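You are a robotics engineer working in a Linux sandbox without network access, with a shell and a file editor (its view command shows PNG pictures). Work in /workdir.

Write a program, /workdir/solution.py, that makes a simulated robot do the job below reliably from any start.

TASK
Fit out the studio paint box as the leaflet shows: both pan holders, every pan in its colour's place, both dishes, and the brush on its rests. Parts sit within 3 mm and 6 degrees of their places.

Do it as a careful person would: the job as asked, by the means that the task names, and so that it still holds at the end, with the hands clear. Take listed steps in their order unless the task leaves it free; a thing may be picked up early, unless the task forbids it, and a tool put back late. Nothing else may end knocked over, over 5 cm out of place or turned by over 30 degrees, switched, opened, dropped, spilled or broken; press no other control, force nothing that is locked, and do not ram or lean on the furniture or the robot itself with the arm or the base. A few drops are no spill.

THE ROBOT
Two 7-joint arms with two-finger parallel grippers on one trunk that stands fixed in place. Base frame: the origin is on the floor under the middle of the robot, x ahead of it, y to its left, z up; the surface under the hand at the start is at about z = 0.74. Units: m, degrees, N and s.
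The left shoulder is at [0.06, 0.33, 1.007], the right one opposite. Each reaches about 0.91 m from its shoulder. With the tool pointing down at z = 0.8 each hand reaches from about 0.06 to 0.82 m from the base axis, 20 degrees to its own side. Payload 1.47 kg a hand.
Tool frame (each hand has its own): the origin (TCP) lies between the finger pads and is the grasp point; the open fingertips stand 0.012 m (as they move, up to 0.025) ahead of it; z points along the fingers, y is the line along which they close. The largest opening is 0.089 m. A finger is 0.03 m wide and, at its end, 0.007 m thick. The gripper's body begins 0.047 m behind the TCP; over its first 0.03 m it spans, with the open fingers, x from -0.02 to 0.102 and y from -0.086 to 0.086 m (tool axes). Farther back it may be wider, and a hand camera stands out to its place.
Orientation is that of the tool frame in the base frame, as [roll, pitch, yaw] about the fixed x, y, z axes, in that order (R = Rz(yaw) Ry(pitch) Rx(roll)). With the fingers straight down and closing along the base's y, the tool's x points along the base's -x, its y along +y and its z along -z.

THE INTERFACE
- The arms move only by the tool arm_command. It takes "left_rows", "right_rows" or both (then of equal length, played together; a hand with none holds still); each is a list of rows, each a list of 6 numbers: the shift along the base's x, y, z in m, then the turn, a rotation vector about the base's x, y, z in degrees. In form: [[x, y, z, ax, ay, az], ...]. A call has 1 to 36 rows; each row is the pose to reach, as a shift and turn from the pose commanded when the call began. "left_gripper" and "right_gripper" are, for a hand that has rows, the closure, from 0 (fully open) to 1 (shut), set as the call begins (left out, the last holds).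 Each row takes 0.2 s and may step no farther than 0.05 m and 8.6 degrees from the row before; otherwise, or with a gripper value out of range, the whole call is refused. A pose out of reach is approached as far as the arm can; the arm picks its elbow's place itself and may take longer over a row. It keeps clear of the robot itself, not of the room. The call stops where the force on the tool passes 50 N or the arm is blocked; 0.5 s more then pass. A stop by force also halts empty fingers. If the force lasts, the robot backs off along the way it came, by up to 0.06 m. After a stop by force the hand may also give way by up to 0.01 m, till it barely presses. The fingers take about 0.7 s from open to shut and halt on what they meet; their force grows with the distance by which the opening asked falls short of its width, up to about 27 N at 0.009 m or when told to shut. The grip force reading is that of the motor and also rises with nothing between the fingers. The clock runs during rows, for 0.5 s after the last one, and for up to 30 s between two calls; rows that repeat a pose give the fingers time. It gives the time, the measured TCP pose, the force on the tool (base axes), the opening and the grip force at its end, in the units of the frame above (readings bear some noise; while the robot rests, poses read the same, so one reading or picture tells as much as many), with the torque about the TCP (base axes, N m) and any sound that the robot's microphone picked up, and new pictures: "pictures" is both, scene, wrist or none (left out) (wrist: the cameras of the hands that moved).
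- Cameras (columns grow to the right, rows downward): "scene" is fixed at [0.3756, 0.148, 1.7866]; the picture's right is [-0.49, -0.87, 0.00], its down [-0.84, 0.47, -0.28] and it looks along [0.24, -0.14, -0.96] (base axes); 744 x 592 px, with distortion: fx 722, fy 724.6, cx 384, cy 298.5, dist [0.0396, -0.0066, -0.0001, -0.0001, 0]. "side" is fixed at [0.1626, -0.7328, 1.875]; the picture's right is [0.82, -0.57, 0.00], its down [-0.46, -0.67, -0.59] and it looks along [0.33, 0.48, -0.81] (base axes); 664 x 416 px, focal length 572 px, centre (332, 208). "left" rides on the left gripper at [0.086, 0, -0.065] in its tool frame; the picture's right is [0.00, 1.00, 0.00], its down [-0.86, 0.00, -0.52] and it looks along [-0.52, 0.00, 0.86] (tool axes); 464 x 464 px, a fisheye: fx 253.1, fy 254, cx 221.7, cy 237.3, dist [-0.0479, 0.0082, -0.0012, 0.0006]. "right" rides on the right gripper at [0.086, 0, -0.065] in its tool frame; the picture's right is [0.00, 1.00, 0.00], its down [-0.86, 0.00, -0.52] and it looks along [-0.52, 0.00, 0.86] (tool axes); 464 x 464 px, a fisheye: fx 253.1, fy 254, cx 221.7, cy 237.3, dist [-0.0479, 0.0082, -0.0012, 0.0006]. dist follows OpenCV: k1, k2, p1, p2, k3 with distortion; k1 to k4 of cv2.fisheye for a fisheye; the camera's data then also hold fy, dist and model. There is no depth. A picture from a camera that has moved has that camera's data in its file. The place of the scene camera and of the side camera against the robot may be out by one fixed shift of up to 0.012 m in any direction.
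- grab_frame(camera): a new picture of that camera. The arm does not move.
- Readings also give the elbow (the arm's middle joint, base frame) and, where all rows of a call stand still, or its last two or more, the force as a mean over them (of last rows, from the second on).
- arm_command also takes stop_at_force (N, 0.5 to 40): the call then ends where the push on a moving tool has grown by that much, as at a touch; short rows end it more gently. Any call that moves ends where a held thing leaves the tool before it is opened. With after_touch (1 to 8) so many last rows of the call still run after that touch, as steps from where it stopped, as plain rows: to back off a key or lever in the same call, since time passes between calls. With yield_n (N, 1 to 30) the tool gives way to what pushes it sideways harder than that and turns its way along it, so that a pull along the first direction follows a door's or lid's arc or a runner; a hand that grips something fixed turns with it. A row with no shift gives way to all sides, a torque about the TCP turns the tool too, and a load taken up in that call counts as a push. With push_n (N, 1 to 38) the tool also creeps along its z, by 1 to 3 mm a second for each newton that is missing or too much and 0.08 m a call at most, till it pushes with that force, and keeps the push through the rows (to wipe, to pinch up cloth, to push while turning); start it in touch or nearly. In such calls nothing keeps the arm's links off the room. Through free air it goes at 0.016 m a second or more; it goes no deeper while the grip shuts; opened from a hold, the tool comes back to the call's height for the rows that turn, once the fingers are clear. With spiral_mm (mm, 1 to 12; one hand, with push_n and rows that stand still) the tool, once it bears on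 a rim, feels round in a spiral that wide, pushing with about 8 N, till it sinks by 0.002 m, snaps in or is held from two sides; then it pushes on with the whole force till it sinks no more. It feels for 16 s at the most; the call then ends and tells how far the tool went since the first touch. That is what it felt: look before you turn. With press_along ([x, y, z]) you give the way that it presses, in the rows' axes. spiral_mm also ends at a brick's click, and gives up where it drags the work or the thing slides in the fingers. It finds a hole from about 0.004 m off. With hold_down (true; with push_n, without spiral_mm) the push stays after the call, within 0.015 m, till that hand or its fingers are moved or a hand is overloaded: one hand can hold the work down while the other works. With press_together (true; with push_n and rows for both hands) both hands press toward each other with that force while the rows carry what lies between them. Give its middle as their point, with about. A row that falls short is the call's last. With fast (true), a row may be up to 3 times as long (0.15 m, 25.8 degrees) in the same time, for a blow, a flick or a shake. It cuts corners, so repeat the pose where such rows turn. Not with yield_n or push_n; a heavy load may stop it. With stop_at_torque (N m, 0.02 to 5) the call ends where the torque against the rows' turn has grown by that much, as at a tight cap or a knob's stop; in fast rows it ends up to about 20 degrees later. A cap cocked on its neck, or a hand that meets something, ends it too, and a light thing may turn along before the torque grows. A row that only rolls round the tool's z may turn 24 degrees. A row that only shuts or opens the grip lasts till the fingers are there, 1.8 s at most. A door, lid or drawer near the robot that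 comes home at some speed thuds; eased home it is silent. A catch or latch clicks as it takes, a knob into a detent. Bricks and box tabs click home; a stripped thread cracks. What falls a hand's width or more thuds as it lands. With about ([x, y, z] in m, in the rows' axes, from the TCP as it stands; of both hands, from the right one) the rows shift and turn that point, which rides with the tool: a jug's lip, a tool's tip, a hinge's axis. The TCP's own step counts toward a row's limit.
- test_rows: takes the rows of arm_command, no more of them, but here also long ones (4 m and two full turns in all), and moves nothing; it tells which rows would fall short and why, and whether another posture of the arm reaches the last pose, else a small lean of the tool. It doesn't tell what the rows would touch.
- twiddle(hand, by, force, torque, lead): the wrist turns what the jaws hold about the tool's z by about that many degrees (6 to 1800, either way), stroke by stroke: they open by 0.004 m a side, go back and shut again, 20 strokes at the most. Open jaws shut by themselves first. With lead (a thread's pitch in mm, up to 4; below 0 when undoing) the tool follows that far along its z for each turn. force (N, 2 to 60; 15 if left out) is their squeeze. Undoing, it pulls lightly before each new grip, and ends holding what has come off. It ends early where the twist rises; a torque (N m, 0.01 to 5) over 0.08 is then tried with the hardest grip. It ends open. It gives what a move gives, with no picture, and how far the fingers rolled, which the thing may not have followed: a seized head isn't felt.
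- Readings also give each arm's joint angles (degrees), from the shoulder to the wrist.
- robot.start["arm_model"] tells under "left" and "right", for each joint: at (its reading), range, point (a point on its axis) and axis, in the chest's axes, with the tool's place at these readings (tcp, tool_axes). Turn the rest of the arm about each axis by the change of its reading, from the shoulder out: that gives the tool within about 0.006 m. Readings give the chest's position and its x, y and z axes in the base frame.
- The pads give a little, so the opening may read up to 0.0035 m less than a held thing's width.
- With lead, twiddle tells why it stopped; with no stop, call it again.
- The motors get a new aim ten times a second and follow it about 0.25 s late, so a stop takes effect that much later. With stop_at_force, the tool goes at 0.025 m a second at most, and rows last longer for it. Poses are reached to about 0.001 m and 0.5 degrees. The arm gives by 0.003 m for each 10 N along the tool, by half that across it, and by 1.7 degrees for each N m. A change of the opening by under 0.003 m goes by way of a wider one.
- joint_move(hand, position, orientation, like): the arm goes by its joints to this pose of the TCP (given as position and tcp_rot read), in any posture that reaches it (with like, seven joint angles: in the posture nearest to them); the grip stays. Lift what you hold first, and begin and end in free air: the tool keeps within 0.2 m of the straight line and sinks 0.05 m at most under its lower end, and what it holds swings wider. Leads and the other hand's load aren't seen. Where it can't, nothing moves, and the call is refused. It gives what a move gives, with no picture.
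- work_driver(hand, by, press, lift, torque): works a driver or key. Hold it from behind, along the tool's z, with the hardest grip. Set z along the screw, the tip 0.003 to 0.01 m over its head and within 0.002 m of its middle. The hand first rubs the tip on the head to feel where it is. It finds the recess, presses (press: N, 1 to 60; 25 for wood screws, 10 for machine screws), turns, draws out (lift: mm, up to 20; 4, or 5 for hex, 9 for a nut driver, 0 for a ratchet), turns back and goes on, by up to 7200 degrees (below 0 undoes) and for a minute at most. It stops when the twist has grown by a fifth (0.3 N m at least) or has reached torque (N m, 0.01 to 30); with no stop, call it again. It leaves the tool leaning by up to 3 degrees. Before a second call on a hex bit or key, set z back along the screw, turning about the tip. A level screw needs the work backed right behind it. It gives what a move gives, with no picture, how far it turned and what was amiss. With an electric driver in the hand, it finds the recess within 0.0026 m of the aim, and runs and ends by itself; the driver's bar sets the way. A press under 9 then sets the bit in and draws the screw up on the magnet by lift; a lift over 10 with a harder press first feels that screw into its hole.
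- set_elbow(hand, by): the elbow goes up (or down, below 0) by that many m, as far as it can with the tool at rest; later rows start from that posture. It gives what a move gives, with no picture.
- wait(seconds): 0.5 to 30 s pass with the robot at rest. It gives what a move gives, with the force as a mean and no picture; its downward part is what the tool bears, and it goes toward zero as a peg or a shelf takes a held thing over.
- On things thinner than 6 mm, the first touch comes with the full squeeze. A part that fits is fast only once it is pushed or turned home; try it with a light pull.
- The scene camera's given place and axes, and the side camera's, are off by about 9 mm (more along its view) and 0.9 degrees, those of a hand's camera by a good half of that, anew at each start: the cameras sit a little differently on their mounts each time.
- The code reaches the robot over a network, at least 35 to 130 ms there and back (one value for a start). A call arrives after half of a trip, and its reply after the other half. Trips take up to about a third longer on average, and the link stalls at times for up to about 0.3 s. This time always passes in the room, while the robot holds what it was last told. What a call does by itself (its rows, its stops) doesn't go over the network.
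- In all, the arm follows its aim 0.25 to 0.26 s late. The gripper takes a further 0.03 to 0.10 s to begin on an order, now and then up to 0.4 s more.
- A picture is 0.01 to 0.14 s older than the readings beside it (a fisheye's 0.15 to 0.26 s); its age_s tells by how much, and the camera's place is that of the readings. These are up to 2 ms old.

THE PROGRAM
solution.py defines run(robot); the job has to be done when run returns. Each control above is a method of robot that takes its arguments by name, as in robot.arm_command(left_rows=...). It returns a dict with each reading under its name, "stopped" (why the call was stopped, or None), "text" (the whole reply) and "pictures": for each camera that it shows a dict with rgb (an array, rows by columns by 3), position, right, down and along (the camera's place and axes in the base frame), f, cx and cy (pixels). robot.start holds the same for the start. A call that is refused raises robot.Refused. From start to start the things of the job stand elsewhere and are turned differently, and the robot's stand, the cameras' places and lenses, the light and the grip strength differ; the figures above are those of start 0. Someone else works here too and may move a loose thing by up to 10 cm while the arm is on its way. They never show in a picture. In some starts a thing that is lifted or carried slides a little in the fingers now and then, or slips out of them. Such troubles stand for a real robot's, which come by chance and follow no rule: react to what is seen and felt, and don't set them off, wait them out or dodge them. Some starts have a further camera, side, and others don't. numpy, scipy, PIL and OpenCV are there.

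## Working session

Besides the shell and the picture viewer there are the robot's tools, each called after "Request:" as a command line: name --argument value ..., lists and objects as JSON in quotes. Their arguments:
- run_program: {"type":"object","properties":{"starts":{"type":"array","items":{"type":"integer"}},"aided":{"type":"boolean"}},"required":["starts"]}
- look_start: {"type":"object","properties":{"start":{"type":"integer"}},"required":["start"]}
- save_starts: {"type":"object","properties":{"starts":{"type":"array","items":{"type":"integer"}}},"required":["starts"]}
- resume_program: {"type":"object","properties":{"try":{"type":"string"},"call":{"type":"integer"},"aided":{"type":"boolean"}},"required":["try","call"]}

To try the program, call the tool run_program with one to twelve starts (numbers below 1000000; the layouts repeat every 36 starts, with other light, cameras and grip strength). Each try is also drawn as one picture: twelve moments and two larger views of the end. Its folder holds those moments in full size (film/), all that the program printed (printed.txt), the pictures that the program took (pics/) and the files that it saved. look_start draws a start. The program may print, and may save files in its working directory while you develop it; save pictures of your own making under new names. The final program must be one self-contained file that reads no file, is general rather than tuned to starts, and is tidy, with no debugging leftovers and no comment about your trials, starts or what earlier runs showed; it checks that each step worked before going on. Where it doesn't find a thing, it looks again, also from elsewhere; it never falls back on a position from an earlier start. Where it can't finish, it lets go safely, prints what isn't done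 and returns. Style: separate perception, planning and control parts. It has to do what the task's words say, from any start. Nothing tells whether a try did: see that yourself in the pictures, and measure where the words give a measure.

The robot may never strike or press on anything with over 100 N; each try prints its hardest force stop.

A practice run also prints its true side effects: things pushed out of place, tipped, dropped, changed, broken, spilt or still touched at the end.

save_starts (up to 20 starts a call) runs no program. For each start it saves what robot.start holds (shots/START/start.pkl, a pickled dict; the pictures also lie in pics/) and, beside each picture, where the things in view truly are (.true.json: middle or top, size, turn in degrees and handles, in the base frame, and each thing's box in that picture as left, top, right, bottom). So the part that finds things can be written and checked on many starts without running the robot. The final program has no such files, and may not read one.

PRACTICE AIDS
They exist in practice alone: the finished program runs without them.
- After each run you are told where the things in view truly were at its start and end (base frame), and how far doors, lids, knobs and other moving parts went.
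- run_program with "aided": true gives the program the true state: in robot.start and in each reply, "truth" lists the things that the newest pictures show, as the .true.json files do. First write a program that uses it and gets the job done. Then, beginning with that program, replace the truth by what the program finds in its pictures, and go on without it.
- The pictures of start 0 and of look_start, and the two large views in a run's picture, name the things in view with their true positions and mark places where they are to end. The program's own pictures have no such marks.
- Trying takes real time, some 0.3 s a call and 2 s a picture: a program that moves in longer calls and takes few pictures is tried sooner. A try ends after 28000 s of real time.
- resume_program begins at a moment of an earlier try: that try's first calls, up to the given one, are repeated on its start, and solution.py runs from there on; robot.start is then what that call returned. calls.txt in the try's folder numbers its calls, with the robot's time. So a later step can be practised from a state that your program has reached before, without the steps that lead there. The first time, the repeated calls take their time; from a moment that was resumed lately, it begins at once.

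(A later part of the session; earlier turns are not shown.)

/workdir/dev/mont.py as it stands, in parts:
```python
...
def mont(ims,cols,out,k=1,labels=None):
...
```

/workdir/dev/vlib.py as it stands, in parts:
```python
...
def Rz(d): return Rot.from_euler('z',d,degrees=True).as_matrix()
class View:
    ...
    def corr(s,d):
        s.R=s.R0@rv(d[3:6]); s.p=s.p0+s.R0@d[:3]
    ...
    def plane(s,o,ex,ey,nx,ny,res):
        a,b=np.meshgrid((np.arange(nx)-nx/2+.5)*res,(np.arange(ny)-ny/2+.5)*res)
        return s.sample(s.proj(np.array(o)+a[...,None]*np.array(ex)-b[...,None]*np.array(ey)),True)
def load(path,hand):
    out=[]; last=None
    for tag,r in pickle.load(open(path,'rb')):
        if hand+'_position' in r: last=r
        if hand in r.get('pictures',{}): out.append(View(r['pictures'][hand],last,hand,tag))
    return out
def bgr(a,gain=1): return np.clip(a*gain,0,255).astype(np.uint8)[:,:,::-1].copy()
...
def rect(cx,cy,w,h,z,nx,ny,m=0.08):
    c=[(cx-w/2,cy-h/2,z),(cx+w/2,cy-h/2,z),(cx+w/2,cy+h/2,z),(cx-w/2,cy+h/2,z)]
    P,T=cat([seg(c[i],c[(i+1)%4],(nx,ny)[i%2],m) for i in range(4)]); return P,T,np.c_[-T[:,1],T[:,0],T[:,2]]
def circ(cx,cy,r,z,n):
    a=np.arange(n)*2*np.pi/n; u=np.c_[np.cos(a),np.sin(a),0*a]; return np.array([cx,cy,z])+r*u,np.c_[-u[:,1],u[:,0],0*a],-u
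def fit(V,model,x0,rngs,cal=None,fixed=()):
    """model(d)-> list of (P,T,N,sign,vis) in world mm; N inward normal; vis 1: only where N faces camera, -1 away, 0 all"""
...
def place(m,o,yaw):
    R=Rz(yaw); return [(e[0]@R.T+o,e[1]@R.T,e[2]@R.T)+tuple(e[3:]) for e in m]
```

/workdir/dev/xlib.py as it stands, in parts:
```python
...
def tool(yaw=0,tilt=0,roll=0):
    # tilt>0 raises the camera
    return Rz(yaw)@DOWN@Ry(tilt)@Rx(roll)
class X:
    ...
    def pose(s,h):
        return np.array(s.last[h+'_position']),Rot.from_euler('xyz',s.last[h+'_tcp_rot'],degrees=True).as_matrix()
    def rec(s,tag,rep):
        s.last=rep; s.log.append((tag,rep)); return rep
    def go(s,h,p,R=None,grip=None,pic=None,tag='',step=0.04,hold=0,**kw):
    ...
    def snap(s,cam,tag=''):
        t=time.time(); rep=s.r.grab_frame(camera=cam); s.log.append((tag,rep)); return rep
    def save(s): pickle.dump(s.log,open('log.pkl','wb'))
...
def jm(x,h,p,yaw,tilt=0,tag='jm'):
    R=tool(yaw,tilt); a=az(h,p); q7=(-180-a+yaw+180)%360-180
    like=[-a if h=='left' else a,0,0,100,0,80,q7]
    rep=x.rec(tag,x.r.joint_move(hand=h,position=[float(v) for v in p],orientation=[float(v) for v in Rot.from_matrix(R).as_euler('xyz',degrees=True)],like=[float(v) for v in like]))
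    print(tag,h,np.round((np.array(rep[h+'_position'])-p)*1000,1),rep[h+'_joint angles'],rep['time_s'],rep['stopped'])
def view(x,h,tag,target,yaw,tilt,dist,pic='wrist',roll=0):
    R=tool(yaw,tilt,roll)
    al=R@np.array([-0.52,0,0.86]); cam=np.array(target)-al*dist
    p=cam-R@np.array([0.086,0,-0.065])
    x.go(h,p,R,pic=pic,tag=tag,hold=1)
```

View /workdir/v/a.png

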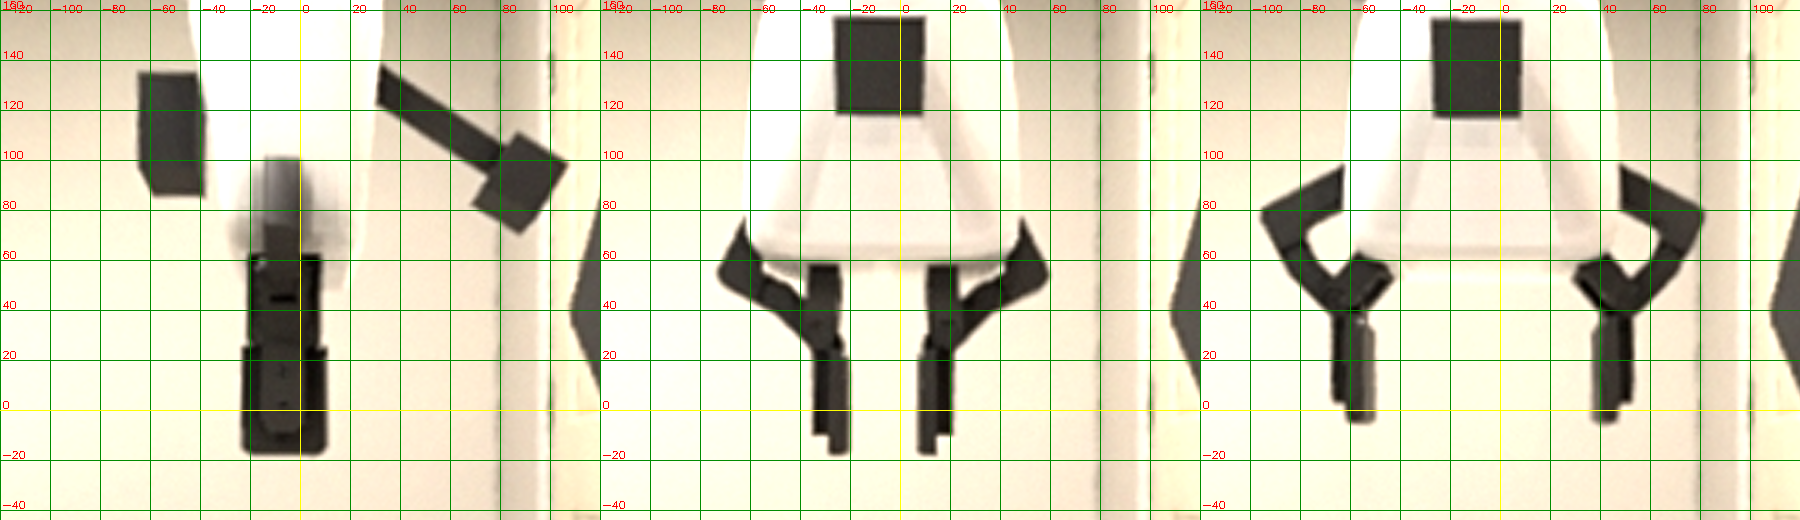

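```bash
cd /workdir
python3 - <<'E'
import json
d={}
import glob
for f in glob.glob('shots/3/pics/*.true.json'):
    for t in json.load(open(f))['things']: d[t['name']]=t
for n,t in d.items(): print(n,t['centre'],t['yaw'],t['tilt'])
E
cat >> dev/xlib.py <<'E'
def ext(w): return float(np.interp(w,[0,.018,.0305,.0445,.062,.089],[.0244,.0255,.025,.0236,.0206,.0125]))
def clo(w): return float(np.interp(w,[0,.0179,.0305,.0445,.062,.089],[1,.8,.65,.5,.3,0]))
def fine(x,h,p,R,tag='fine',n=3,**k):
    for i in range(n):
        if np.linalg.norm(x.pose(h)[0]-p)<0.0004: break
        x.go(h,p,R,tag=tag)
    if k: x.go(h,x.pose(h)[0],None,tag=tag,**k)
E
cat > dev/x3.py <<'E'
def run(robot):
    x=X(robot)
    x.go('right',[0.35,-0.45,1.05],tool(0),tag='park')
    view(x,'left','leaf0',[0.86,0.05,0.87],0,-25,0.33)
    view(x,'left','leaf1',[0.83,-0.08,0.82],0,-25,0.22)
    view(x,'left','leaf2',[0.83,-0.11,0.81],0,-25,0.16); x.snap('left','leaf2b')
    view(x,'left','leaf3',[0.86,0.12,0.85],15,-20,0.25)
    view(x,'left','leaf4',[0.83,-0.06,0.80],10,-15,0.19); x.snap('left','leaf4b')
    x.go('left',[0.45,0.2,0.98],tool(0),tag='back')
    jm(x,'right',np.array([0.3,-0.5,0.98]),180)
    jm(x,'left',np.array([0.5,0.05,0.93]),150)
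    B=np.array([0.57,0.0,0.758])
    def cal(h,y0):
        for i,(yaw,tilt,d) in enumerate([(0,0,0.2),(70,5,0.2),(100,20,0.18),(0,-15,0.2),(-70,5,0.2),(-100,20,0.18)]):
            view(x,h,'tmp',B,y0+yaw,tilt,d,pic=None); x.go(h,x.pose(h)[0],None,pic='wrist',tag='box%d'%i)
    cal('left',150)
    view(x,'left','tmp',B,180,10,0.16,pic=None)
    for d in [(0,0,0),(2,0,0),(0,2,0),(0,0,-2),(-2,0,0),(0,-2,0),(0,0,2),(0,0,-10),(0,0,10),(0,0,0)]:
        x.rec('small',robot.arm_command(left_rows=[[v/1000 for v in d]+[0,0,0]]*2,pictures='wrist'))
    def xfer(h,tag,a,ya,top,w,depth,b,yb,floor,extra=0.012):
        e=ext(w); z=top-depth+e
        x.go(h,[a[0],a[1],z+0.05],tool(ya),grip=clo(w+extra),tag=tag+' hover',pic='wrist',hold=2)
        x.go(h,[a[0],a[1],z+0.002],tool(ya),tag=tag+' down',step=0.015); fine(x,h,np.array([a[0],a[1],z]),tool(ya),tag=tag+' fine')
        x.go(h,x.pose(h)[0],None,grip=1,tag=tag+' shut',pic='wrist')
        x.go(h,[a[0],a[1],z+0.04],tool(ya),tag=tag+' lift',step=0.015,pic='wrist',hold=1)
        x.go(h,[b[0],b[1],floor+e+0.04],tool(yb),tag=tag+' carry',step=0.03,pic='wrist',hold=1)
        x.go(h,[b[0],b[1],floor+e+0.008],tool(yb),tag=tag+' low',step=0.015); fine(x,h,np.array([b[0],b[1],floor+e+0.008]),tool(yb),tag=tag+' fine',pic='wrist')
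        x.go(h,[b[0],b[1],floor+e-0.004],tool(yb),tag=tag+' in',step=0.002,stop_at_force=3,pic='wrist')
        print('   tip z',x.last[h+'_position'][2]-e)
        x.go(h,x.pose(h)[0],None,grip=clo(w+0.008),tag=tag+' open',pic='wrist')
        x.go(h,[b[0],b[1],floor+e+0.05],tool(yb),tag=tag+' up',step=0.02,pic='wrist',hold=1)
    x.go('left',[0.6,0.26,0.86],tool(90),tag='way')
    xfer('left','FH',(0.678,0.262),90,0.766,0.038,0.004,(0.626,0.0),90,0.758)
    xfer('left','HH',(0.740,0.262),90,0.766,0.027,0.004,(0.575,0.0),90,0.758)
    T={t['name']:t for t in robot.start['truth']}
    for n,i in [('red full pan',2),('pink full pan',3)]:
        t=T[n]; ya=(t['yaw']-90)%180+90
        xfer('left',n,t['centre'],ya,t['foot_top_z'][1],0.030,0.005,(0.626,(3-i)*0.02657),90,0.762)
    x.go('left',[0.5,0.3,0.9],tool(150),tag='way',grip=0)
    x.go('left',[0.35,0.5,0.95],tool(180),tag='park')
    x.go('right',[0.5,-0.1,0.93],tool(210),tag='way')
    cal('right',210)
    x.go('right',[0.6,-0.2,0.88],tool(200),tag='way')
    for n,i in [('green half pan',3),('teal half pan',4)][::-1]:
        t=T[n]; ya=(t['yaw']-100)%180+100
        if t['centre'][0]<0.76: xfer('right',n,t['centre'],ya,t['foot_top_z'][1],0.019,0.005,(0.575,(3.5-i)*0.02325),270,0.762)
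    D=np.array([0.735,-0.24,0.76])
    for i,(o,yaw,tilt,d) in enumerate([((0,0),270,0,0.16),((0,0.03),270,20,0.14),((0,-0.03),270,-10,0.16),((0,0),180,20,0.17),((0,0),90,10,0.15),((0,0.03),90,-10,0.16),((0,0),50,0,0.17)]):
        view(x,'right','tmp',D+[o[0],o[1],0],yaw,tilt,d,pic=None); x.go('right',x.pose('right')[0],None,pic='wrist',tag='brush%d'%i,grip=0)
    D=np.array([0.55,-0.25,0.76])
    for i,(o,yaw,tilt,d) in enumerate([((0,0),90,0,0.16),((0,0),140,-15,0.17),((0,0),200,20,0.14),((0,0),270,-10,0.16),((0,0),270,25,0.14)]):
        view(x,'right','tmp',D+[o[0],o[1],0],yaw,tilt,d,pic=None); x.go('right',x.pose('right')[0],None,pic='wrist',tag='dish%d'%i)
    x.save()
E
cat dev/xlib.py dev/x3.py > solution.py
```

```text
studio paint box [0.57, 0.0, 0.755] -90.0 0
full pan holder [0.678, 0.262, 0.77] -90.0 0
yellow full pan [0.624, 0.368, 0.754] -23.0 0
orange full pan [0.61, 0.132, 0.749] 95.0 90
red full pan [0.398, 0.198, 0.745] 177.0 0
pink full pan [0.345, 0.362, 0.745] -9.0 0
purple full pan [0.719, 0.105, 0.745] 91.0 0
blue full pan [0.397, 0.273, 0.745] 32.0 0
green full pan [0.64, 0.319, 0.754] -167.0 0
half pan holder [0.74, 0.262, 0.77] -90.0 0
cream half pan [0.692, -0.04, 0.745] -148.0 0
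gold half pan [0.44, -0.167, 0.745] -87.0 0
brown half pan [0.745, -0.025, 0.745] 115.0 0
green half pan [0.835, -0.309, 0.745] -114.0 0
teal half pan [0.735, -0.17, 0.754] 158.0 0
blue half pan [0.499, -0.369, 0.745] 73.0 0
```

Request:
run_program --starts '[3]' --aided true

```text
start 3: the program ran to its end; ended at 229 s after 148 calls; force stops 0; side effects: none; picture: runs/006_start3/film.png
truly, at the start (base frame, m): studio paint box middle [0.57, 0.0, 0.755], turned -90.0 degrees; full pan holder middle [0.678, 0.262, 0.77], turned -90.0 degrees; yellow full pan middle [0.624, 0.368, 0.754], turned -23.0 degrees; orange full pan middle [0.61, 0.132, 0.749], turned 95.0 degrees; red full pan middle [0.398, 0.198, 0.745], turned 177.0 degrees; pink full pan middle [0.345, 0.362, 0.745], turned -9.0 degrees; purple full pan middle [0.719, 0.105, 0.745], turned 91.0 degrees; blue full pan middle [0.397, 0.273, 0.745], turned 32.0 degrees; green full pan middle [0.64, 0.319, 0.754], turned -167.0 degrees; half pan holder middle [0.74, 0.262, 0.77], turned -90.0 degrees; cream half pan middle [0.692, -0.04, 0.745], turned -148.0 degrees; gold half pan middle [0.44, -0.167, 0.745], turned -87.0 degrees; brown half pan middle [0.745, -0.025, 0.745], turned 115.0 degrees; green half pan middle [0.835, -0.309, 0.745], turned -114.0 degrees; teal half pan middle [0.735, -0.17, 0.754], turned 158.0 degrees; blue half pan middle [0.499, -0.369, 0.745], turned 73.0 degrees
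truly, at the end (base frame, m): studio paint box middle [0.57, 0.0, 0.755], turned -90.0 degrees; full pan holder middle [0.66, 0.181, 0.77], turned -87.0 degrees; yellow full pan middle [0.624, 0.368, 0.754], turned -23.0 degrees; orange full pan middle [0.61, 0.132, 0.749], turned 95.0 degrees; red full pan middle [0.626, 0.027, 0.759], turned 90.0 degrees; pink full pan middle [0.626, 0.0, 0.759], turned -90.0 degrees; purple full pan middle [0.719, 0.105, 0.745], turned 91.0 degrees; blue full pan middle [0.397, 0.273, 0.745], turned 32.0 degrees; green full pan middle [0.64, 0.319, 0.754], turned -167.0 degrees; half pan holder middle [0.575, 0.001, 0.765], turned -90.0 degrees; cream half pan middle [0.692, -0.04, 0.745], turned -148.0 degrees; gold half pan middle [0.44, -0.167, 0.745], turned -87.0 degrees; brown half pan middle [0.745, -0.025, 0.745], turned 115.0 degrees; green half pan middle [0.835, -0.309, 0.745], turned -114.0 degrees; teal half pan middle [0.575, -0.011, 0.763], turned -90.0 degrees; blue half pan middle [0.499, -0.369, 0.745], turned 73.0 degrees
 24.1, 28.4, -6.8] w 0.0889 F [0.4, 0.5, 0.9] None t 204.0 1.8s
brush3 right err [ 0.  -0.2 -0.1] [-0.09 -0.    0.07] q [32.9, 35.7, -27.3, 101.1, 24.1, 28.4, -6.9] w 0.0889 F [0.6, 0.4, 0.0] None t 204.8 1.1s
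tmp right err [ 0.1  0.8 -0.6] [-0.1  0.  -0.1] q [34.3, 63.7, -45.5, 56.5, 31.2, 73.4, 89.2] w 0.0889 F [0.4, 0.3, -0.8] None t 208.0 1.5s
brush4 right err [-0.1 -0.1  0.1] [-0.   0.   0.1] q [34.3, 63.6, -45.4, 56.6, 31.2, 73.3, 89.1] w 0.0889 F [-0.5, 0.1, -0.1] None t 208.8 1.5s
tmp right err [ 0.1  0.6 -0.4] [0.1 0.  0. ] q [26.2, 56.7, -36.6, 62.5, 42.5, 71.8, 78.5] w 0.0889 F [-0.3, 0.0, 0.1] None t 210.2 0.7s
brush5 right err [ 0.1 -0.1  0. ] [-0.1   0.1   0.02] q [26.2, 56.7, -36.6, 62.4, 42.5, 71.8, 78.5] w 0.0889 F [0.3, 0.6, 0.2] None t 211.0 1.1s
tmp right err [ 0.  -1.2 -0.1] [ 0.13  0.15 -0.1 ] q [32.1, 59.9, -48.0, 61.1, 41.9, 74.8, 119.7] w 0.0889 F [-0.3, 0.1, -0.5] None t 213.0 1.3s
brush6 right err [0.  0.1 0. ] [0.06 0.08 0.1 ] q [32.1, 59.9, -48.0, 61.1, 41.9, 74.8, 119.6] w 0.0889 F [-0.1, 0.8, 0.3] None t 213.8 1.1s
tmp right err [ 0.6  2.  -1.1] [ 0.2 -0.1  0.1] q [61.4, 26.4, -54.9, 119.7, 29.5, 48.2, 78.9] w 0.0889 F [-0.1, 1.2, -0.1] None t 215.8 1.2s
dish0 right err [ 0.4 -0.1  0.1] [-0.   0.  -0.1] q [61.3, 26.5, -54.8, 119.5, 29.6, 48.3, 78.9] w 0.0889 F [0.6, -0.1, -0.7] None t 216.6 1.0s
tmp right err [-1.3 -1.4  0.8] [ 0.02 -0.28 -0.15] q [37.9, 30.6, -40.6, 104.3, 31.5, 67.4, 23.2] w 0.0889 F [1.4, -0.7, 0.4] None t 218.8 1.2s
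dish1 right err [-0.1  0.   0. ] [-0.06 -0.08 -0.1 ] q [37.9, 30.6, -40.6, 104.4, 31.5, 67.3, 23.2] w 0.0889 F [-0.1, 0.7, -0.3] None t 219.6 1.0s
tmp right err [0.5 0.2 0.2] [-0.21  0.03  0.13] q [36.9, 9.6, -24.5, 143.7, 38.0, 9.8, -43.2] w 0.0889 F [-0.8, -0.3, -0.5] None t 222.2 1.4s
dish2 right err [ 0.  -0.1 -0.5] [-0.03  0.09 -0.1 ] q [36.9, 9.7, -24.4, 143.7, 38.1, 9.7, -43.3] w 0.0889 F [0.8, -0.5, 0.0] None t 223.0 1.0s
tmp right err [-0.3  0.1  0.4] [-0.    0.1   0.18] q [39.9, 19.3, -27.4, 118.6, -1.3, 46.6, -75.6] w 0.0889 F [-1.0, 1.1, 0.3] None t 225.9 1.3s
dish3 right err [-0.1 -0.2  0.1] [ 0.1  -0.1  -0.08] q [39.9, 19.3, -27.4, 118.6, -1.3, 46.6, -75.6] w 0.0889 F [0.0, 1.0, -0.7] None t 226.7 1.1s
tmp right err [ 0.5 -0.2 -0.6] [-0.2   0.27 -0.17] q [11.2, 21.4, -15.5, 120.1, 41.7, 49.4, -123.7] w 0.0889 F [0.2, 1.1, 0.0] None t 228.4 0.8s
dish4 right err [0.2 0.  0.1] [0. 0. 0.] q [11.2, 21.4, -15.5, 120.1, 41.7, 49.4, -123.7] w 0.0889 F [-0.3, -0.1, 0.2] None t 229.2 1.0s
```

```bash
cd /workdir/runs/006_start3; grep -E '^(FH|HH|teal|   tip)' printed.txt | sed -E 's/\] \[.*\] q \[.*\] w/] w/; s/ t [0-9.]+ [0-9.]+s//' | cut -c1-150; cd /workdir; python3 - <<'E'
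import sys; sys.path.insert(0,'/workdir/dev')
from vlib import *; from mont import mont
A=load('runs/006_start3/log.pkl','left')+load('runs/006_start3/log.pkl','right')
want=['FH hover','FH shut','FH lift','FH carry','HH hover','HH lift','HH fine','HH up','teal half pan hover','teal half pan lift','teal half pan fine','teal half pan up']
D={v.tag:v for v in A}
mont([bgr(D[t].img)[60:420] for t in want],4,'v/a.png',1,want)
E
```

```text
FH hover left err [-0.8 -0.1  0.5] w 0.05 F [0.0, -0.4, 0.6] None
FH down left err [ 1.2 -0.2 -1.3] w 0.05 F [0.0, 0.4, 0.3] None
FH fine left err [0.1 0.1 0.4] w 0.05 F [-0.3, 0.1, -0.5] None
FH fine left err [0.  0.1 0.1] w 0.05 F [0.6, 0.5, -0.1] None
FH shut left err [0.  0.  0.1] w 0.0382 F [-0.5, -0.1, -0.2] None
FH lift left err [-0.4 -0.6  0.4] w 0.0382 F [0.3, -0.7, -1.0] None
FH carry left err [ 28.7 154.    1.1] w 0.0 F [-0.9, -2.6, 0.3] stopped in row 5 (left hand): the held thing left the tool; the commanded pose is now 
FH low left err [0.3 4.4 0.4] w 0.0 F [-0.8, -0.2, 0.0] None
FH fine left err [0.1 0.1 0.2] w 0.0 F [0.1, -0.2, -0.3] None
FH fine left err [ 0.   0.2 -0.2] w 0.0 F [-0.4, -0.1, -0.2] None
FH in left err [0.  0.4 0. ] w 0.0 F [0.5, -0.1, 0.3] None
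   tip z 0.75405
FH open left err [-0.1 -0.1 -1.9] w 0.0473 F [-0.6, -1.2, -3.0] None
FH up left err [-0.3  0.   0.4] w 0.0456 F [0.0, 0.2, 0.0] None
HH hover left err [ 0.5  0.5 -2. ] w 0.0386 F [0.3, 0.3, 0.6] None
HH down left err [ 0.9 -0.3  3.5] w 0.0386 F [0.6, -0.5, 0.4] None
HH fine left err [-0.2 -0.4  0.3] w 0.0386 F [-0.6, -0.5, 0.9] None
HH fine left err [-0.3 -0.7 -0.2] w 0.0386 F [-0.4, -0.4, -0.5] None
HH fine left err [-0.2 -0.7 -0.1] w 0.0386 F [0.7, -0.8, 0.2] None
HH shut left err [-0.1  0.  -0.1] w 0.0269 F [0.1, 0.8, -0.1] None
HH lift left err [ 1.4  1.1 -1.3] w 0.0269 F [0.3, 0.2, -0.4] None
HH carry left err [-0.5 -0.6  3.6] w 0.0269 F [-0.6, -0.2, 0.7] None
HH low left err [-0.5  0.4 -3.2] w 0.0269 F [0.0, -0.1, -1.0] None
HH fine left err [ 0.2 -0.1 -0.3] w 0.0269 F [0.2, 0.4, -0.9] None
HH fine left err [ 0.5 -0.1  0.6] w 0.0269 F [0.2, -0.7, -0.2] None
HH fine left err [-0.4  0.6 -0.7] w 0.0269 F [-0.4, 0.4, 0.2] None
HH fine left err [ 0.  -0.1  0. ] w 0.0269 F [-0.4, -0.3, -1.9] None
HH in left err [-0.3  0.4  5.5] w 0.0269 F [0.0, 0.4, 1.1] stopped in row 6 (left hand): the force on the tool changed by as much as was asked; the co
   tip z 0.7594599999999999
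HH open left err [-0.8  0.5  0. ] w 0.0352 F [-0.4, 0.2, 0.2] None
HH up left err [ 0.4 -0.8  0.2] w 0.0352 F [0.1, 0.0, 0.4] None
   tip z 0.75898
   tip z 0.75928
teal half pan hover right err [ 0.7 -0.7  1.9] w 0.0316 F [0.8, 0.5, -0.5] None
teal half pan down right err [-1.3  0.2 -1.6] w 0.0316 F [0.4, 0.2, 0.4] None
teal half pan fine right err [ 0.  -0.1  0.4] w 0.0316 F [1.0, -0.5, 0.2] None
teal half pan fine right err [-0.1 -0.4  0.1] w 0.0316 F [0.3, 0.6, 0.0] None
teal half pan fine right err [-0.1 -0.4  0.1] w 0.0316 F [1.0, 0.5, 0.3] None
teal half pan shut right err [-0.5  0.6  0.2] w 0.0191 F [0.9, 0.6, 0.2] None
teal half pan lift right err [ 0.8  0.6 -0.5] w 0.0191 F [-0.5, -0.5, -0.1] None
teal half pan carry right err [ 0.  -0.3 -1. ] w 0.0188 F [-1.1, -0.1, -0.4] None
teal half pan low right err [-0.1  0.4 -0.4] w 0.0188 F [0.4, -0.1, 0.3] None
teal half pan fine right err [ 0.   0.3 -0.4] w 0.0188 F [0.4, -0.6, -0.1] None
teal half pan fine right err [-0.3  0.   0.6] w 0.0188 F [-0.6, 0.2, 0.2] None
teal half pan fine right err [-0.2  0.1  0.9] w 0.0188 F [1.1, -0.1, 0.7] None
teal half pan fine right err [0. 0. 0.] w 0.0188 F [0.6, -1.0, 1.2] None
teal half pan in right err [ 0.  -0.4  5.3] w 0.0188 F [-0.5, -0.5, 1.1] stopped in row 6 (right hand): the force on the tool changed by as much as wa
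   tip z 0.7633399999999999
teal half pan open right err [0. 0. 0.] w 0.0272 F [-0.3, -0.2, -0.1] None
teal half pan up right err [-0.3 -0.2  0.1] w 0.0272 F [-0.6, 0.0, -0.1] None
```

View /workdir/v/a.png

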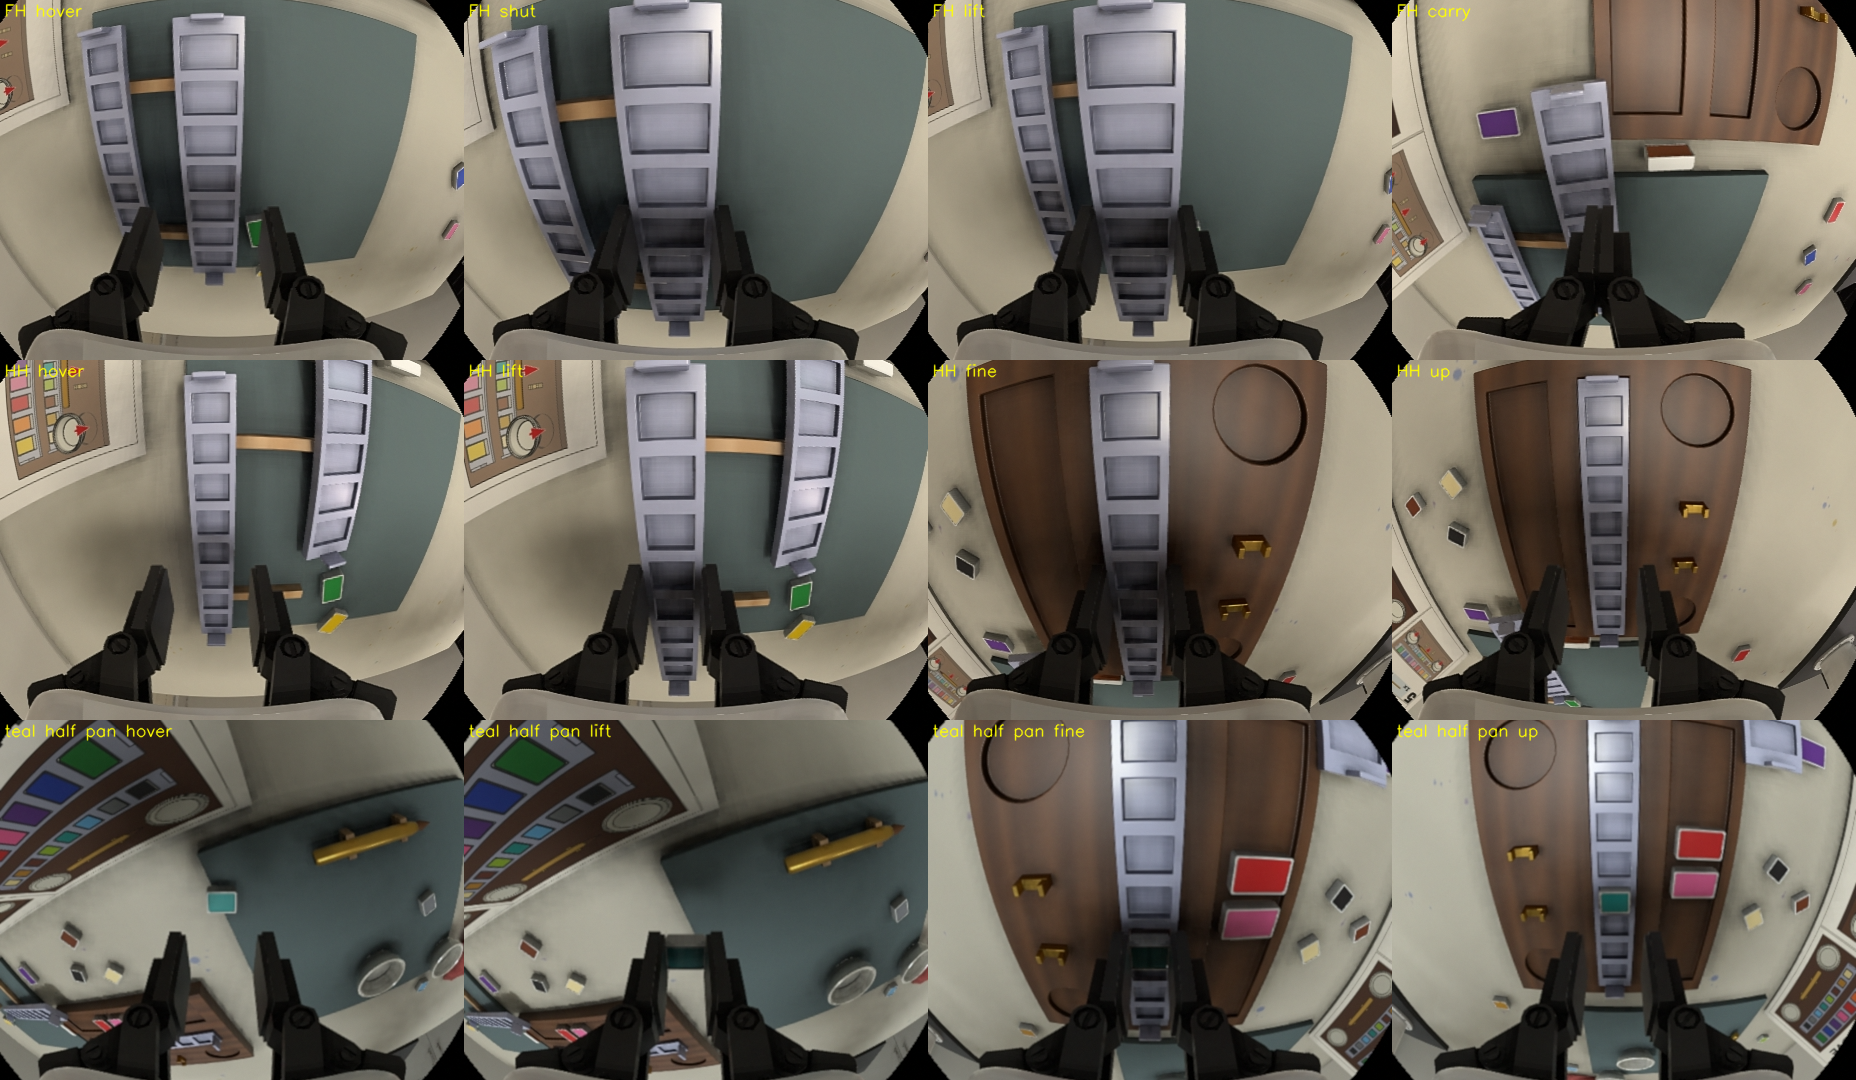

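```bash
cd /workdir
cat > dev/m4.py <<'E'
import sys; sys.path.insert(0,'/workdir/dev')
from vlib import *; from mont import mont
A=load('runs/006_start3/log.pkl','left'); B=load('runs/006_start3/log.pkl','right')
def box(d,inner=True):
    P,T,N=rect(0,0,d['L'],d['W'],0,30,24); m=[(P,T,-N,-1,-1)]
    if inner:
        m+=[(P,T,-N,1,1)]
        for k in 'fh': m+=[rect(0,d['y'+k],d['sl'],d['w'+k],0,24,5)+(1,0)]
    for s in(-1,1): m+=[circ(s*d['sx'],d['sy'],d['sr'],0,32)+(1,0)]
    return place(m,[d['x'],d['y'],d['z']],d['a'])
d0=dict(x=570,y=0,z=758,a=-90,L=232,W=168,yf=56,yh=5,sl=202,wf=40,wh=29,sx=83,sy=-50,sr=23,cx=0,cy=0,cz=0,rx=0,ry=0,rz=0)
G=['L','W','yf','yh','sl','wf','wh','sx','sy','sr']
def calv(d): return np.r_[[d['c'+k]*1e-3 for k in 'xyz'],np.radians([d['r'+k] for k in 'xyz'])]
for name,S,inner in(('L',A,True),('R',B,False)):
    V=[v for v in S if v.tag.startswith('box')]
    d=fit(V,lambda d:box(d,False),d0,[14,10,6,4],fixed=G)
    d=fit(V,lambda d:box(d,inner),d,[2,1.5,1.5],fixed=G); np.save(f'dev/cal6{name}.npy',calv(d))
    if name=='L':
        dl=dict(d); fit(V,box,d,[1.5,1.5])
        for v in V+[v for v in A if v.tag=='small']:
            import io,contextlib
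            with contextlib.redirect_stdout(io.StringIO()): e=fit([v],box,dl,[2,1.5],fixed=G+['x','y','z','a'])
            v.corr(calv(e)); pt=v.p+v.R@np.array([0,0.03,0.17]); v.corr(calv(dl)); pg=v.p+v.R@np.array([0,0.03,0.17])
            print(v.tag,'seen-given',np.round((pt-pg)*1000,2),' seen in tcp frame',np.round(v.tR.T@(pt-v.tp)*1000,2))
E
python3 dev/m4.py
```

```text
{'x': 569.49, 'y': 0.14, 'z': 757.46, 'a': -90.05, 'L': 232.0, 'W': 168.0, 'yf': 56.0, 'yh': 5.0, 'sl': 202.0, 'wf': 40.0, 'wh': 29.0, 'sx': 83.0, 'sy': -50.0, 'sr': 23.0, 'cx': 7.03, 'cy': 1.42, 'cz': -2.64, 'rx': -0.8, 'ry': -0.25, 'rz': 0.48}
[(108, 0.16), (151, 0.18), (144, 0.16), (120, 0.14), (132, 0.17), (129, 0.15)]
{'x': 569.39, 'y': 0.11, 'z': 757.56, 'a': -90.0, 'L': 232.0, 'W': 168.0, 'yf': 56.0, 'yh': 5.0, 'sl': 202.0, 'wf': 40.0, 'wh': 29.0, 'sx': 83.0, 'sy': -50.0, 'sr': 23.0, 'cx': 6.94, 'cy': 1.62, 'cz': -2.86, 'rx': -0.77, 'ry': -0.22, 'rz': 0.45}
[(218, 0.18), (259, 0.2), (247, 0.18), (221, 0.21), (236, 0.22), (233, 0.17)]
{'x': 569.51, 'y': 0.11, 'z': 757.58, 'a': -89.97, 'L': 232.66, 'W': 168.59, 'yf': 55.92, 'yh': 4.87, 'sl': 202.41, 'wf': 39.85, 'wh': 29.11, 'sx': 83.19, 'sy': -50.24, 'sr': 23.03, 'cx': 6.86, 'cy': 1.67, 'cz': -3.37, 'rx': -0.76, 'ry': -0.2, 'rz': 0.42}
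[(217, 0.16), (259, 0.16), (247, 0.19), (222, 0.2), (236, 0.21), (233, 0.14)]
box0 seen-given [0.11 0.09 0.18]  seen in tcp frame [-29.62   6.3   59.79]
box1 seen-given [-0.02 -0.01 -0.06]  seen in tcp frame [-29.39   5.72  59.97]
box2 seen-given [ 0.11 -0.09 -0.02]  seen in tcp frame [-28.94   5.49  60.21]
box3 seen-given [0.22 0.1  0.17]  seen in tcp frame [-29.68   6.45  60.18]
box4 seen-given [ 0.11 -0.07 -0.21]  seen in tcp frame [-28.5    6.87  60.04]
box5 seen-given [0.15 0.21 0.03]  seen in tcp frame [-28.59   6.36  60.09]
small seen-given [ 0.15  0.11 -0.25]  seen in tcp frame [-29.51   6.03  59.97]
small seen-given [-0.03  0.22 -0.56]  seen in tcp frame [-29.62   6.01  60.05]
small seen-given [ 0.02  0.29 -0.09]  seen in tcp frame [-29.43   5.95  60.04]
small seen-given [ 0.15 -0.1   0.55]  seen in tcp frame [-29.03   6.38  59.55]
small seen-given [-0.01 -0.16 -0.06]  seen in tcp frame [-29.38   6.1   59.84]
small seen-given [-0.24 -0.01 -0.1 ]  seen in tcp frame [-29.57   5.95  60.04]
small seen-given [-0.29 -0.12 -0.18]  seen in tcp frame [-29.44   6.17  60.14]
small seen-given [-0.08 -0.2  -0.26]  seen in tcp frame [-29.44   6.21  59.99]
small seen-given [-0.13 -0.   -0.04]  seen in tcp frame [-29.16   6.09  59.9 ]
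small seen-given [-0.24  0.06 -0.16]  seen in tcp frame [-29.33   6.    59.96]
{'x': 570.07, 'y': -0.08, 'z': 757.39, 'a': -89.78, 'L': 232.0, 'W': 168.0, 'yf': 56.0, 'yh': 5.0, 'sl': 202.0, 'wf': 40.0, 'wh': 29.0, 'sx': 83.0, 'sy': -50.0, 'sr': 23.0, 'cx': 1.57, 'cy': 0.2, 'cz': 2.21, 'rx': -0.17, 'ry': -0.62, 'rz': 0.02}
[(105, 0.2), (130, 0.36), (126, 0.26), (114, 0.17), (136, 0.23), (135, 0.19)]
{'x': 570.08, 'y': -0.08, 'z': 757.4, 'a': -89.8, 'L': 232.0, 'W': 168.0, 'yf': 56.0, 'yh': 5.0, 'sl': 202.0, 'wf': 40.0, 'wh': 29.0, 'sx': 83.0, 'sy': -50.0, 'sr': 23.0, 'cx': 1.6, 'cy': 0.18, 'cz': 2.19, 'rx': -0.17, 'ry': -0.63, 'rz': 0.03}
[(105, 0.2), (130, 0.37), (126, 0.25), (114, 0.2), (133, 0.22), (135, 0.2)]
```

```bash
cd /workdir; cat > dev/m5.py <<'E'
import sys; sys.path.insert(0,'/workdir/dev')
from vlib import *; from mont import mont
A=load('runs/006_start3/log.pkl','left'); B=load('runs/006_start3/log.pkl','right')
for S in (A,B):
    M=np.vstack([np.c_[v.tR,np.eye(3)] for v in S]); y=np.concatenate([v.p0-v.tp for v in S])
    c=np.linalg.lstsq(M,y,rcond=None)[0]; print(np.round(c*1000,2),np.std(y-M@c)*1000)
    w=np.array([Rot.from_matrix(v.R0@Rot.from_euler('xyz',[-31.16,0,90],degrees=True).as_matrix().T@v.tR.T).as_rotvec() for v in S]); print(np.degrees(w.mean(0)).round(3),np.degrees(w.std(0)).round(3))
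for v in A: v.corr(np.load('dev/cal6L.npy'))
for v in B: v.corr(np.load('dev/cal6R.npy'))
L=[v for v in A if v.tag.startswith('leaf')]
print([v.tag for v in L])
a,b=L[3],L[6]
def frame(x):
    t=np.radians(x[1]); ex=Rz(x[2])@np.array([0,-1,0]); ey=Rz(x[2])@np.array([np.cos(t),0,np.sin(t)]); return np.array([x[0],0,0.74]),ex,ey
def cost(x):
    o,ex,ey=frame(x); I=[cv2.GaussianBlur(v.plane(o+ey*0.07+ex*0.04,ex,ey,200,120,0.001).mean(2),(0,0),1.2) for v in (L[1],L[3],L[4],L[6])]
    I=[(i-i.mean())/i.std() for i in I]; return float(np.var(I,axis=0).mean())
from scipy.optimize import minimize
best=min(([x,t,0] for x in np.arange(0.77,0.83,0.005) for t in (55,60,65,70)),key=cost)
r=minimize(cost,best,method='Nelder-Mead',options=dict(initial_simplex=np.array(best)+np.r_[[[0,0,0]],np.diag([.003,2,1])])); print(r.x,r.fun)
o,ex,ey=frame(r.x)
im=bgr(L[0].plane(o+ey*0.15,ex,ey,760,560,0.0006))
for k in range(-200,201,50): cv2.line(im,(int(380+k/.6),0),(int(380+k/.6),8),(0,0,255)); cv2.putText(im,str(k),(int(380+k/.6),20),0,.35,(0,0,255))
for k in range(0,301,50): cv2.line(im,(0,int(280-(k-150)/.6)),(8,int(280-(k-150)/.6)),(0,0,255)); cv2.putText(im,str(k),(10,int(280-(k-150)/.6)),0,.35,(0,0,255))
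im2=bgr(L[3].plane(o+ey*0.06+ex*0.115,ex,ey,1000,750,0.00015),1.5)
cv2.imwrite('v/leaf.png',im2)
mont([im,im2],2,'v/a.png')
E
python3 dev/m5.py
```

```text
[ 8.637e+01  4.000e-02 -6.448e+01 -8.000e-01  2.000e-02  8.300e-01] 0.1557462566241406
[-0.025 -0.088  0.03 ] [0.032 0.029 0.035]
[ 8.633e+01 -4.000e-02 -6.461e+01 -1.000e-01 -4.000e-01  6.900e-01] 0.15081634488010837
[-0.018 -0.09   0.044] [0.031 0.031 0.03 ]
['leaf0', 'leaf1', 'leaf2', 'leaf2b', 'leaf3', 'leaf4', 'leaf4b']
[ 0.78167087 60.37666515  0.59372433] 0.15004222095012665
```

View /workdir/v/a.png

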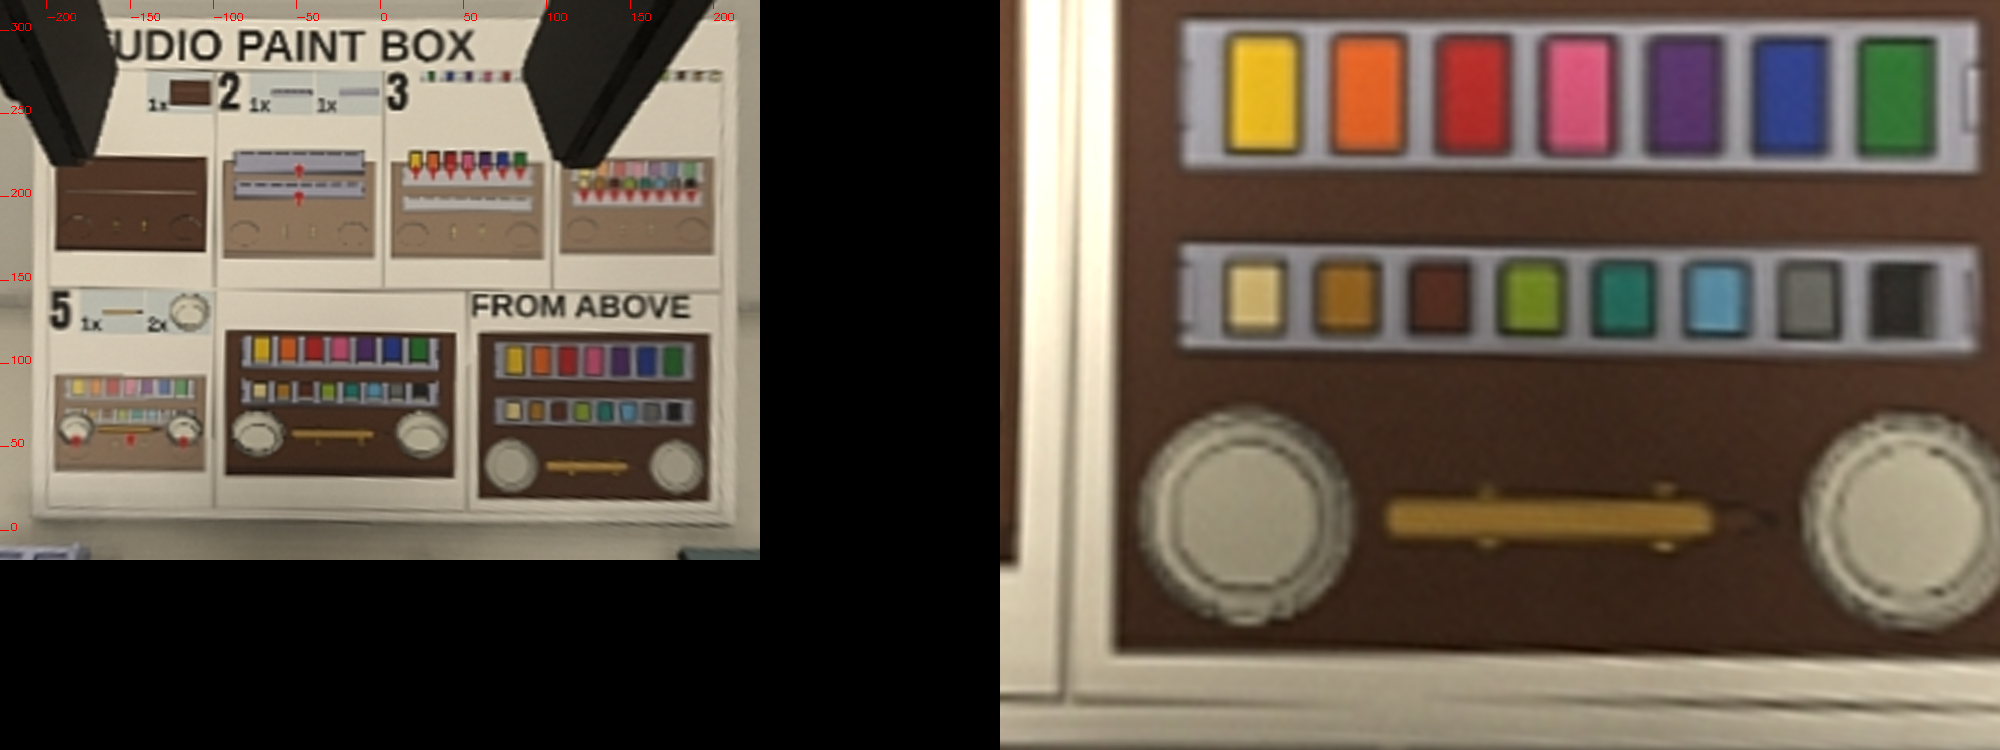

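```bash
cd /workdir
cat > dev/m6.py <<'E'
import sys; sys.path.insert(0,'/workdir/dev')
from vlib import *; from mont import mont
A=load('runs/006_start3/log.pkl','left'); B=load('runs/006_start3/log.pkl','right')
for v in A: v.corr(np.load('dev/cal6L.npy'))
for v in B: v.corr(np.load('dev/cal6R.npy'))
Br=[v for v in B if v.tag.startswith('brush')]; D=[v for v in B if v.tag.startswith('dish')]
ims=[bgr(Br[i].plane([0.738,-0.27,0.762],[0,-1,0],[1,0,0],600,200,0.00025),1.3) for i in (0,2,3,4,5,6)]
ims+=[bgr(D[i].plane([0.57,-0.29,0.765],[0,-1,0],[1,0,0],600,400,0.0004)) for i in (0,1,4)]
cv2.imwrite('v/a.png',np.vstack([np.hstack(ims[0:3]),np.hstack(ims[3:6]),np.hstack(ims[6:9])]))
E
python3 dev/m6.py
```

```text
(no output)
```

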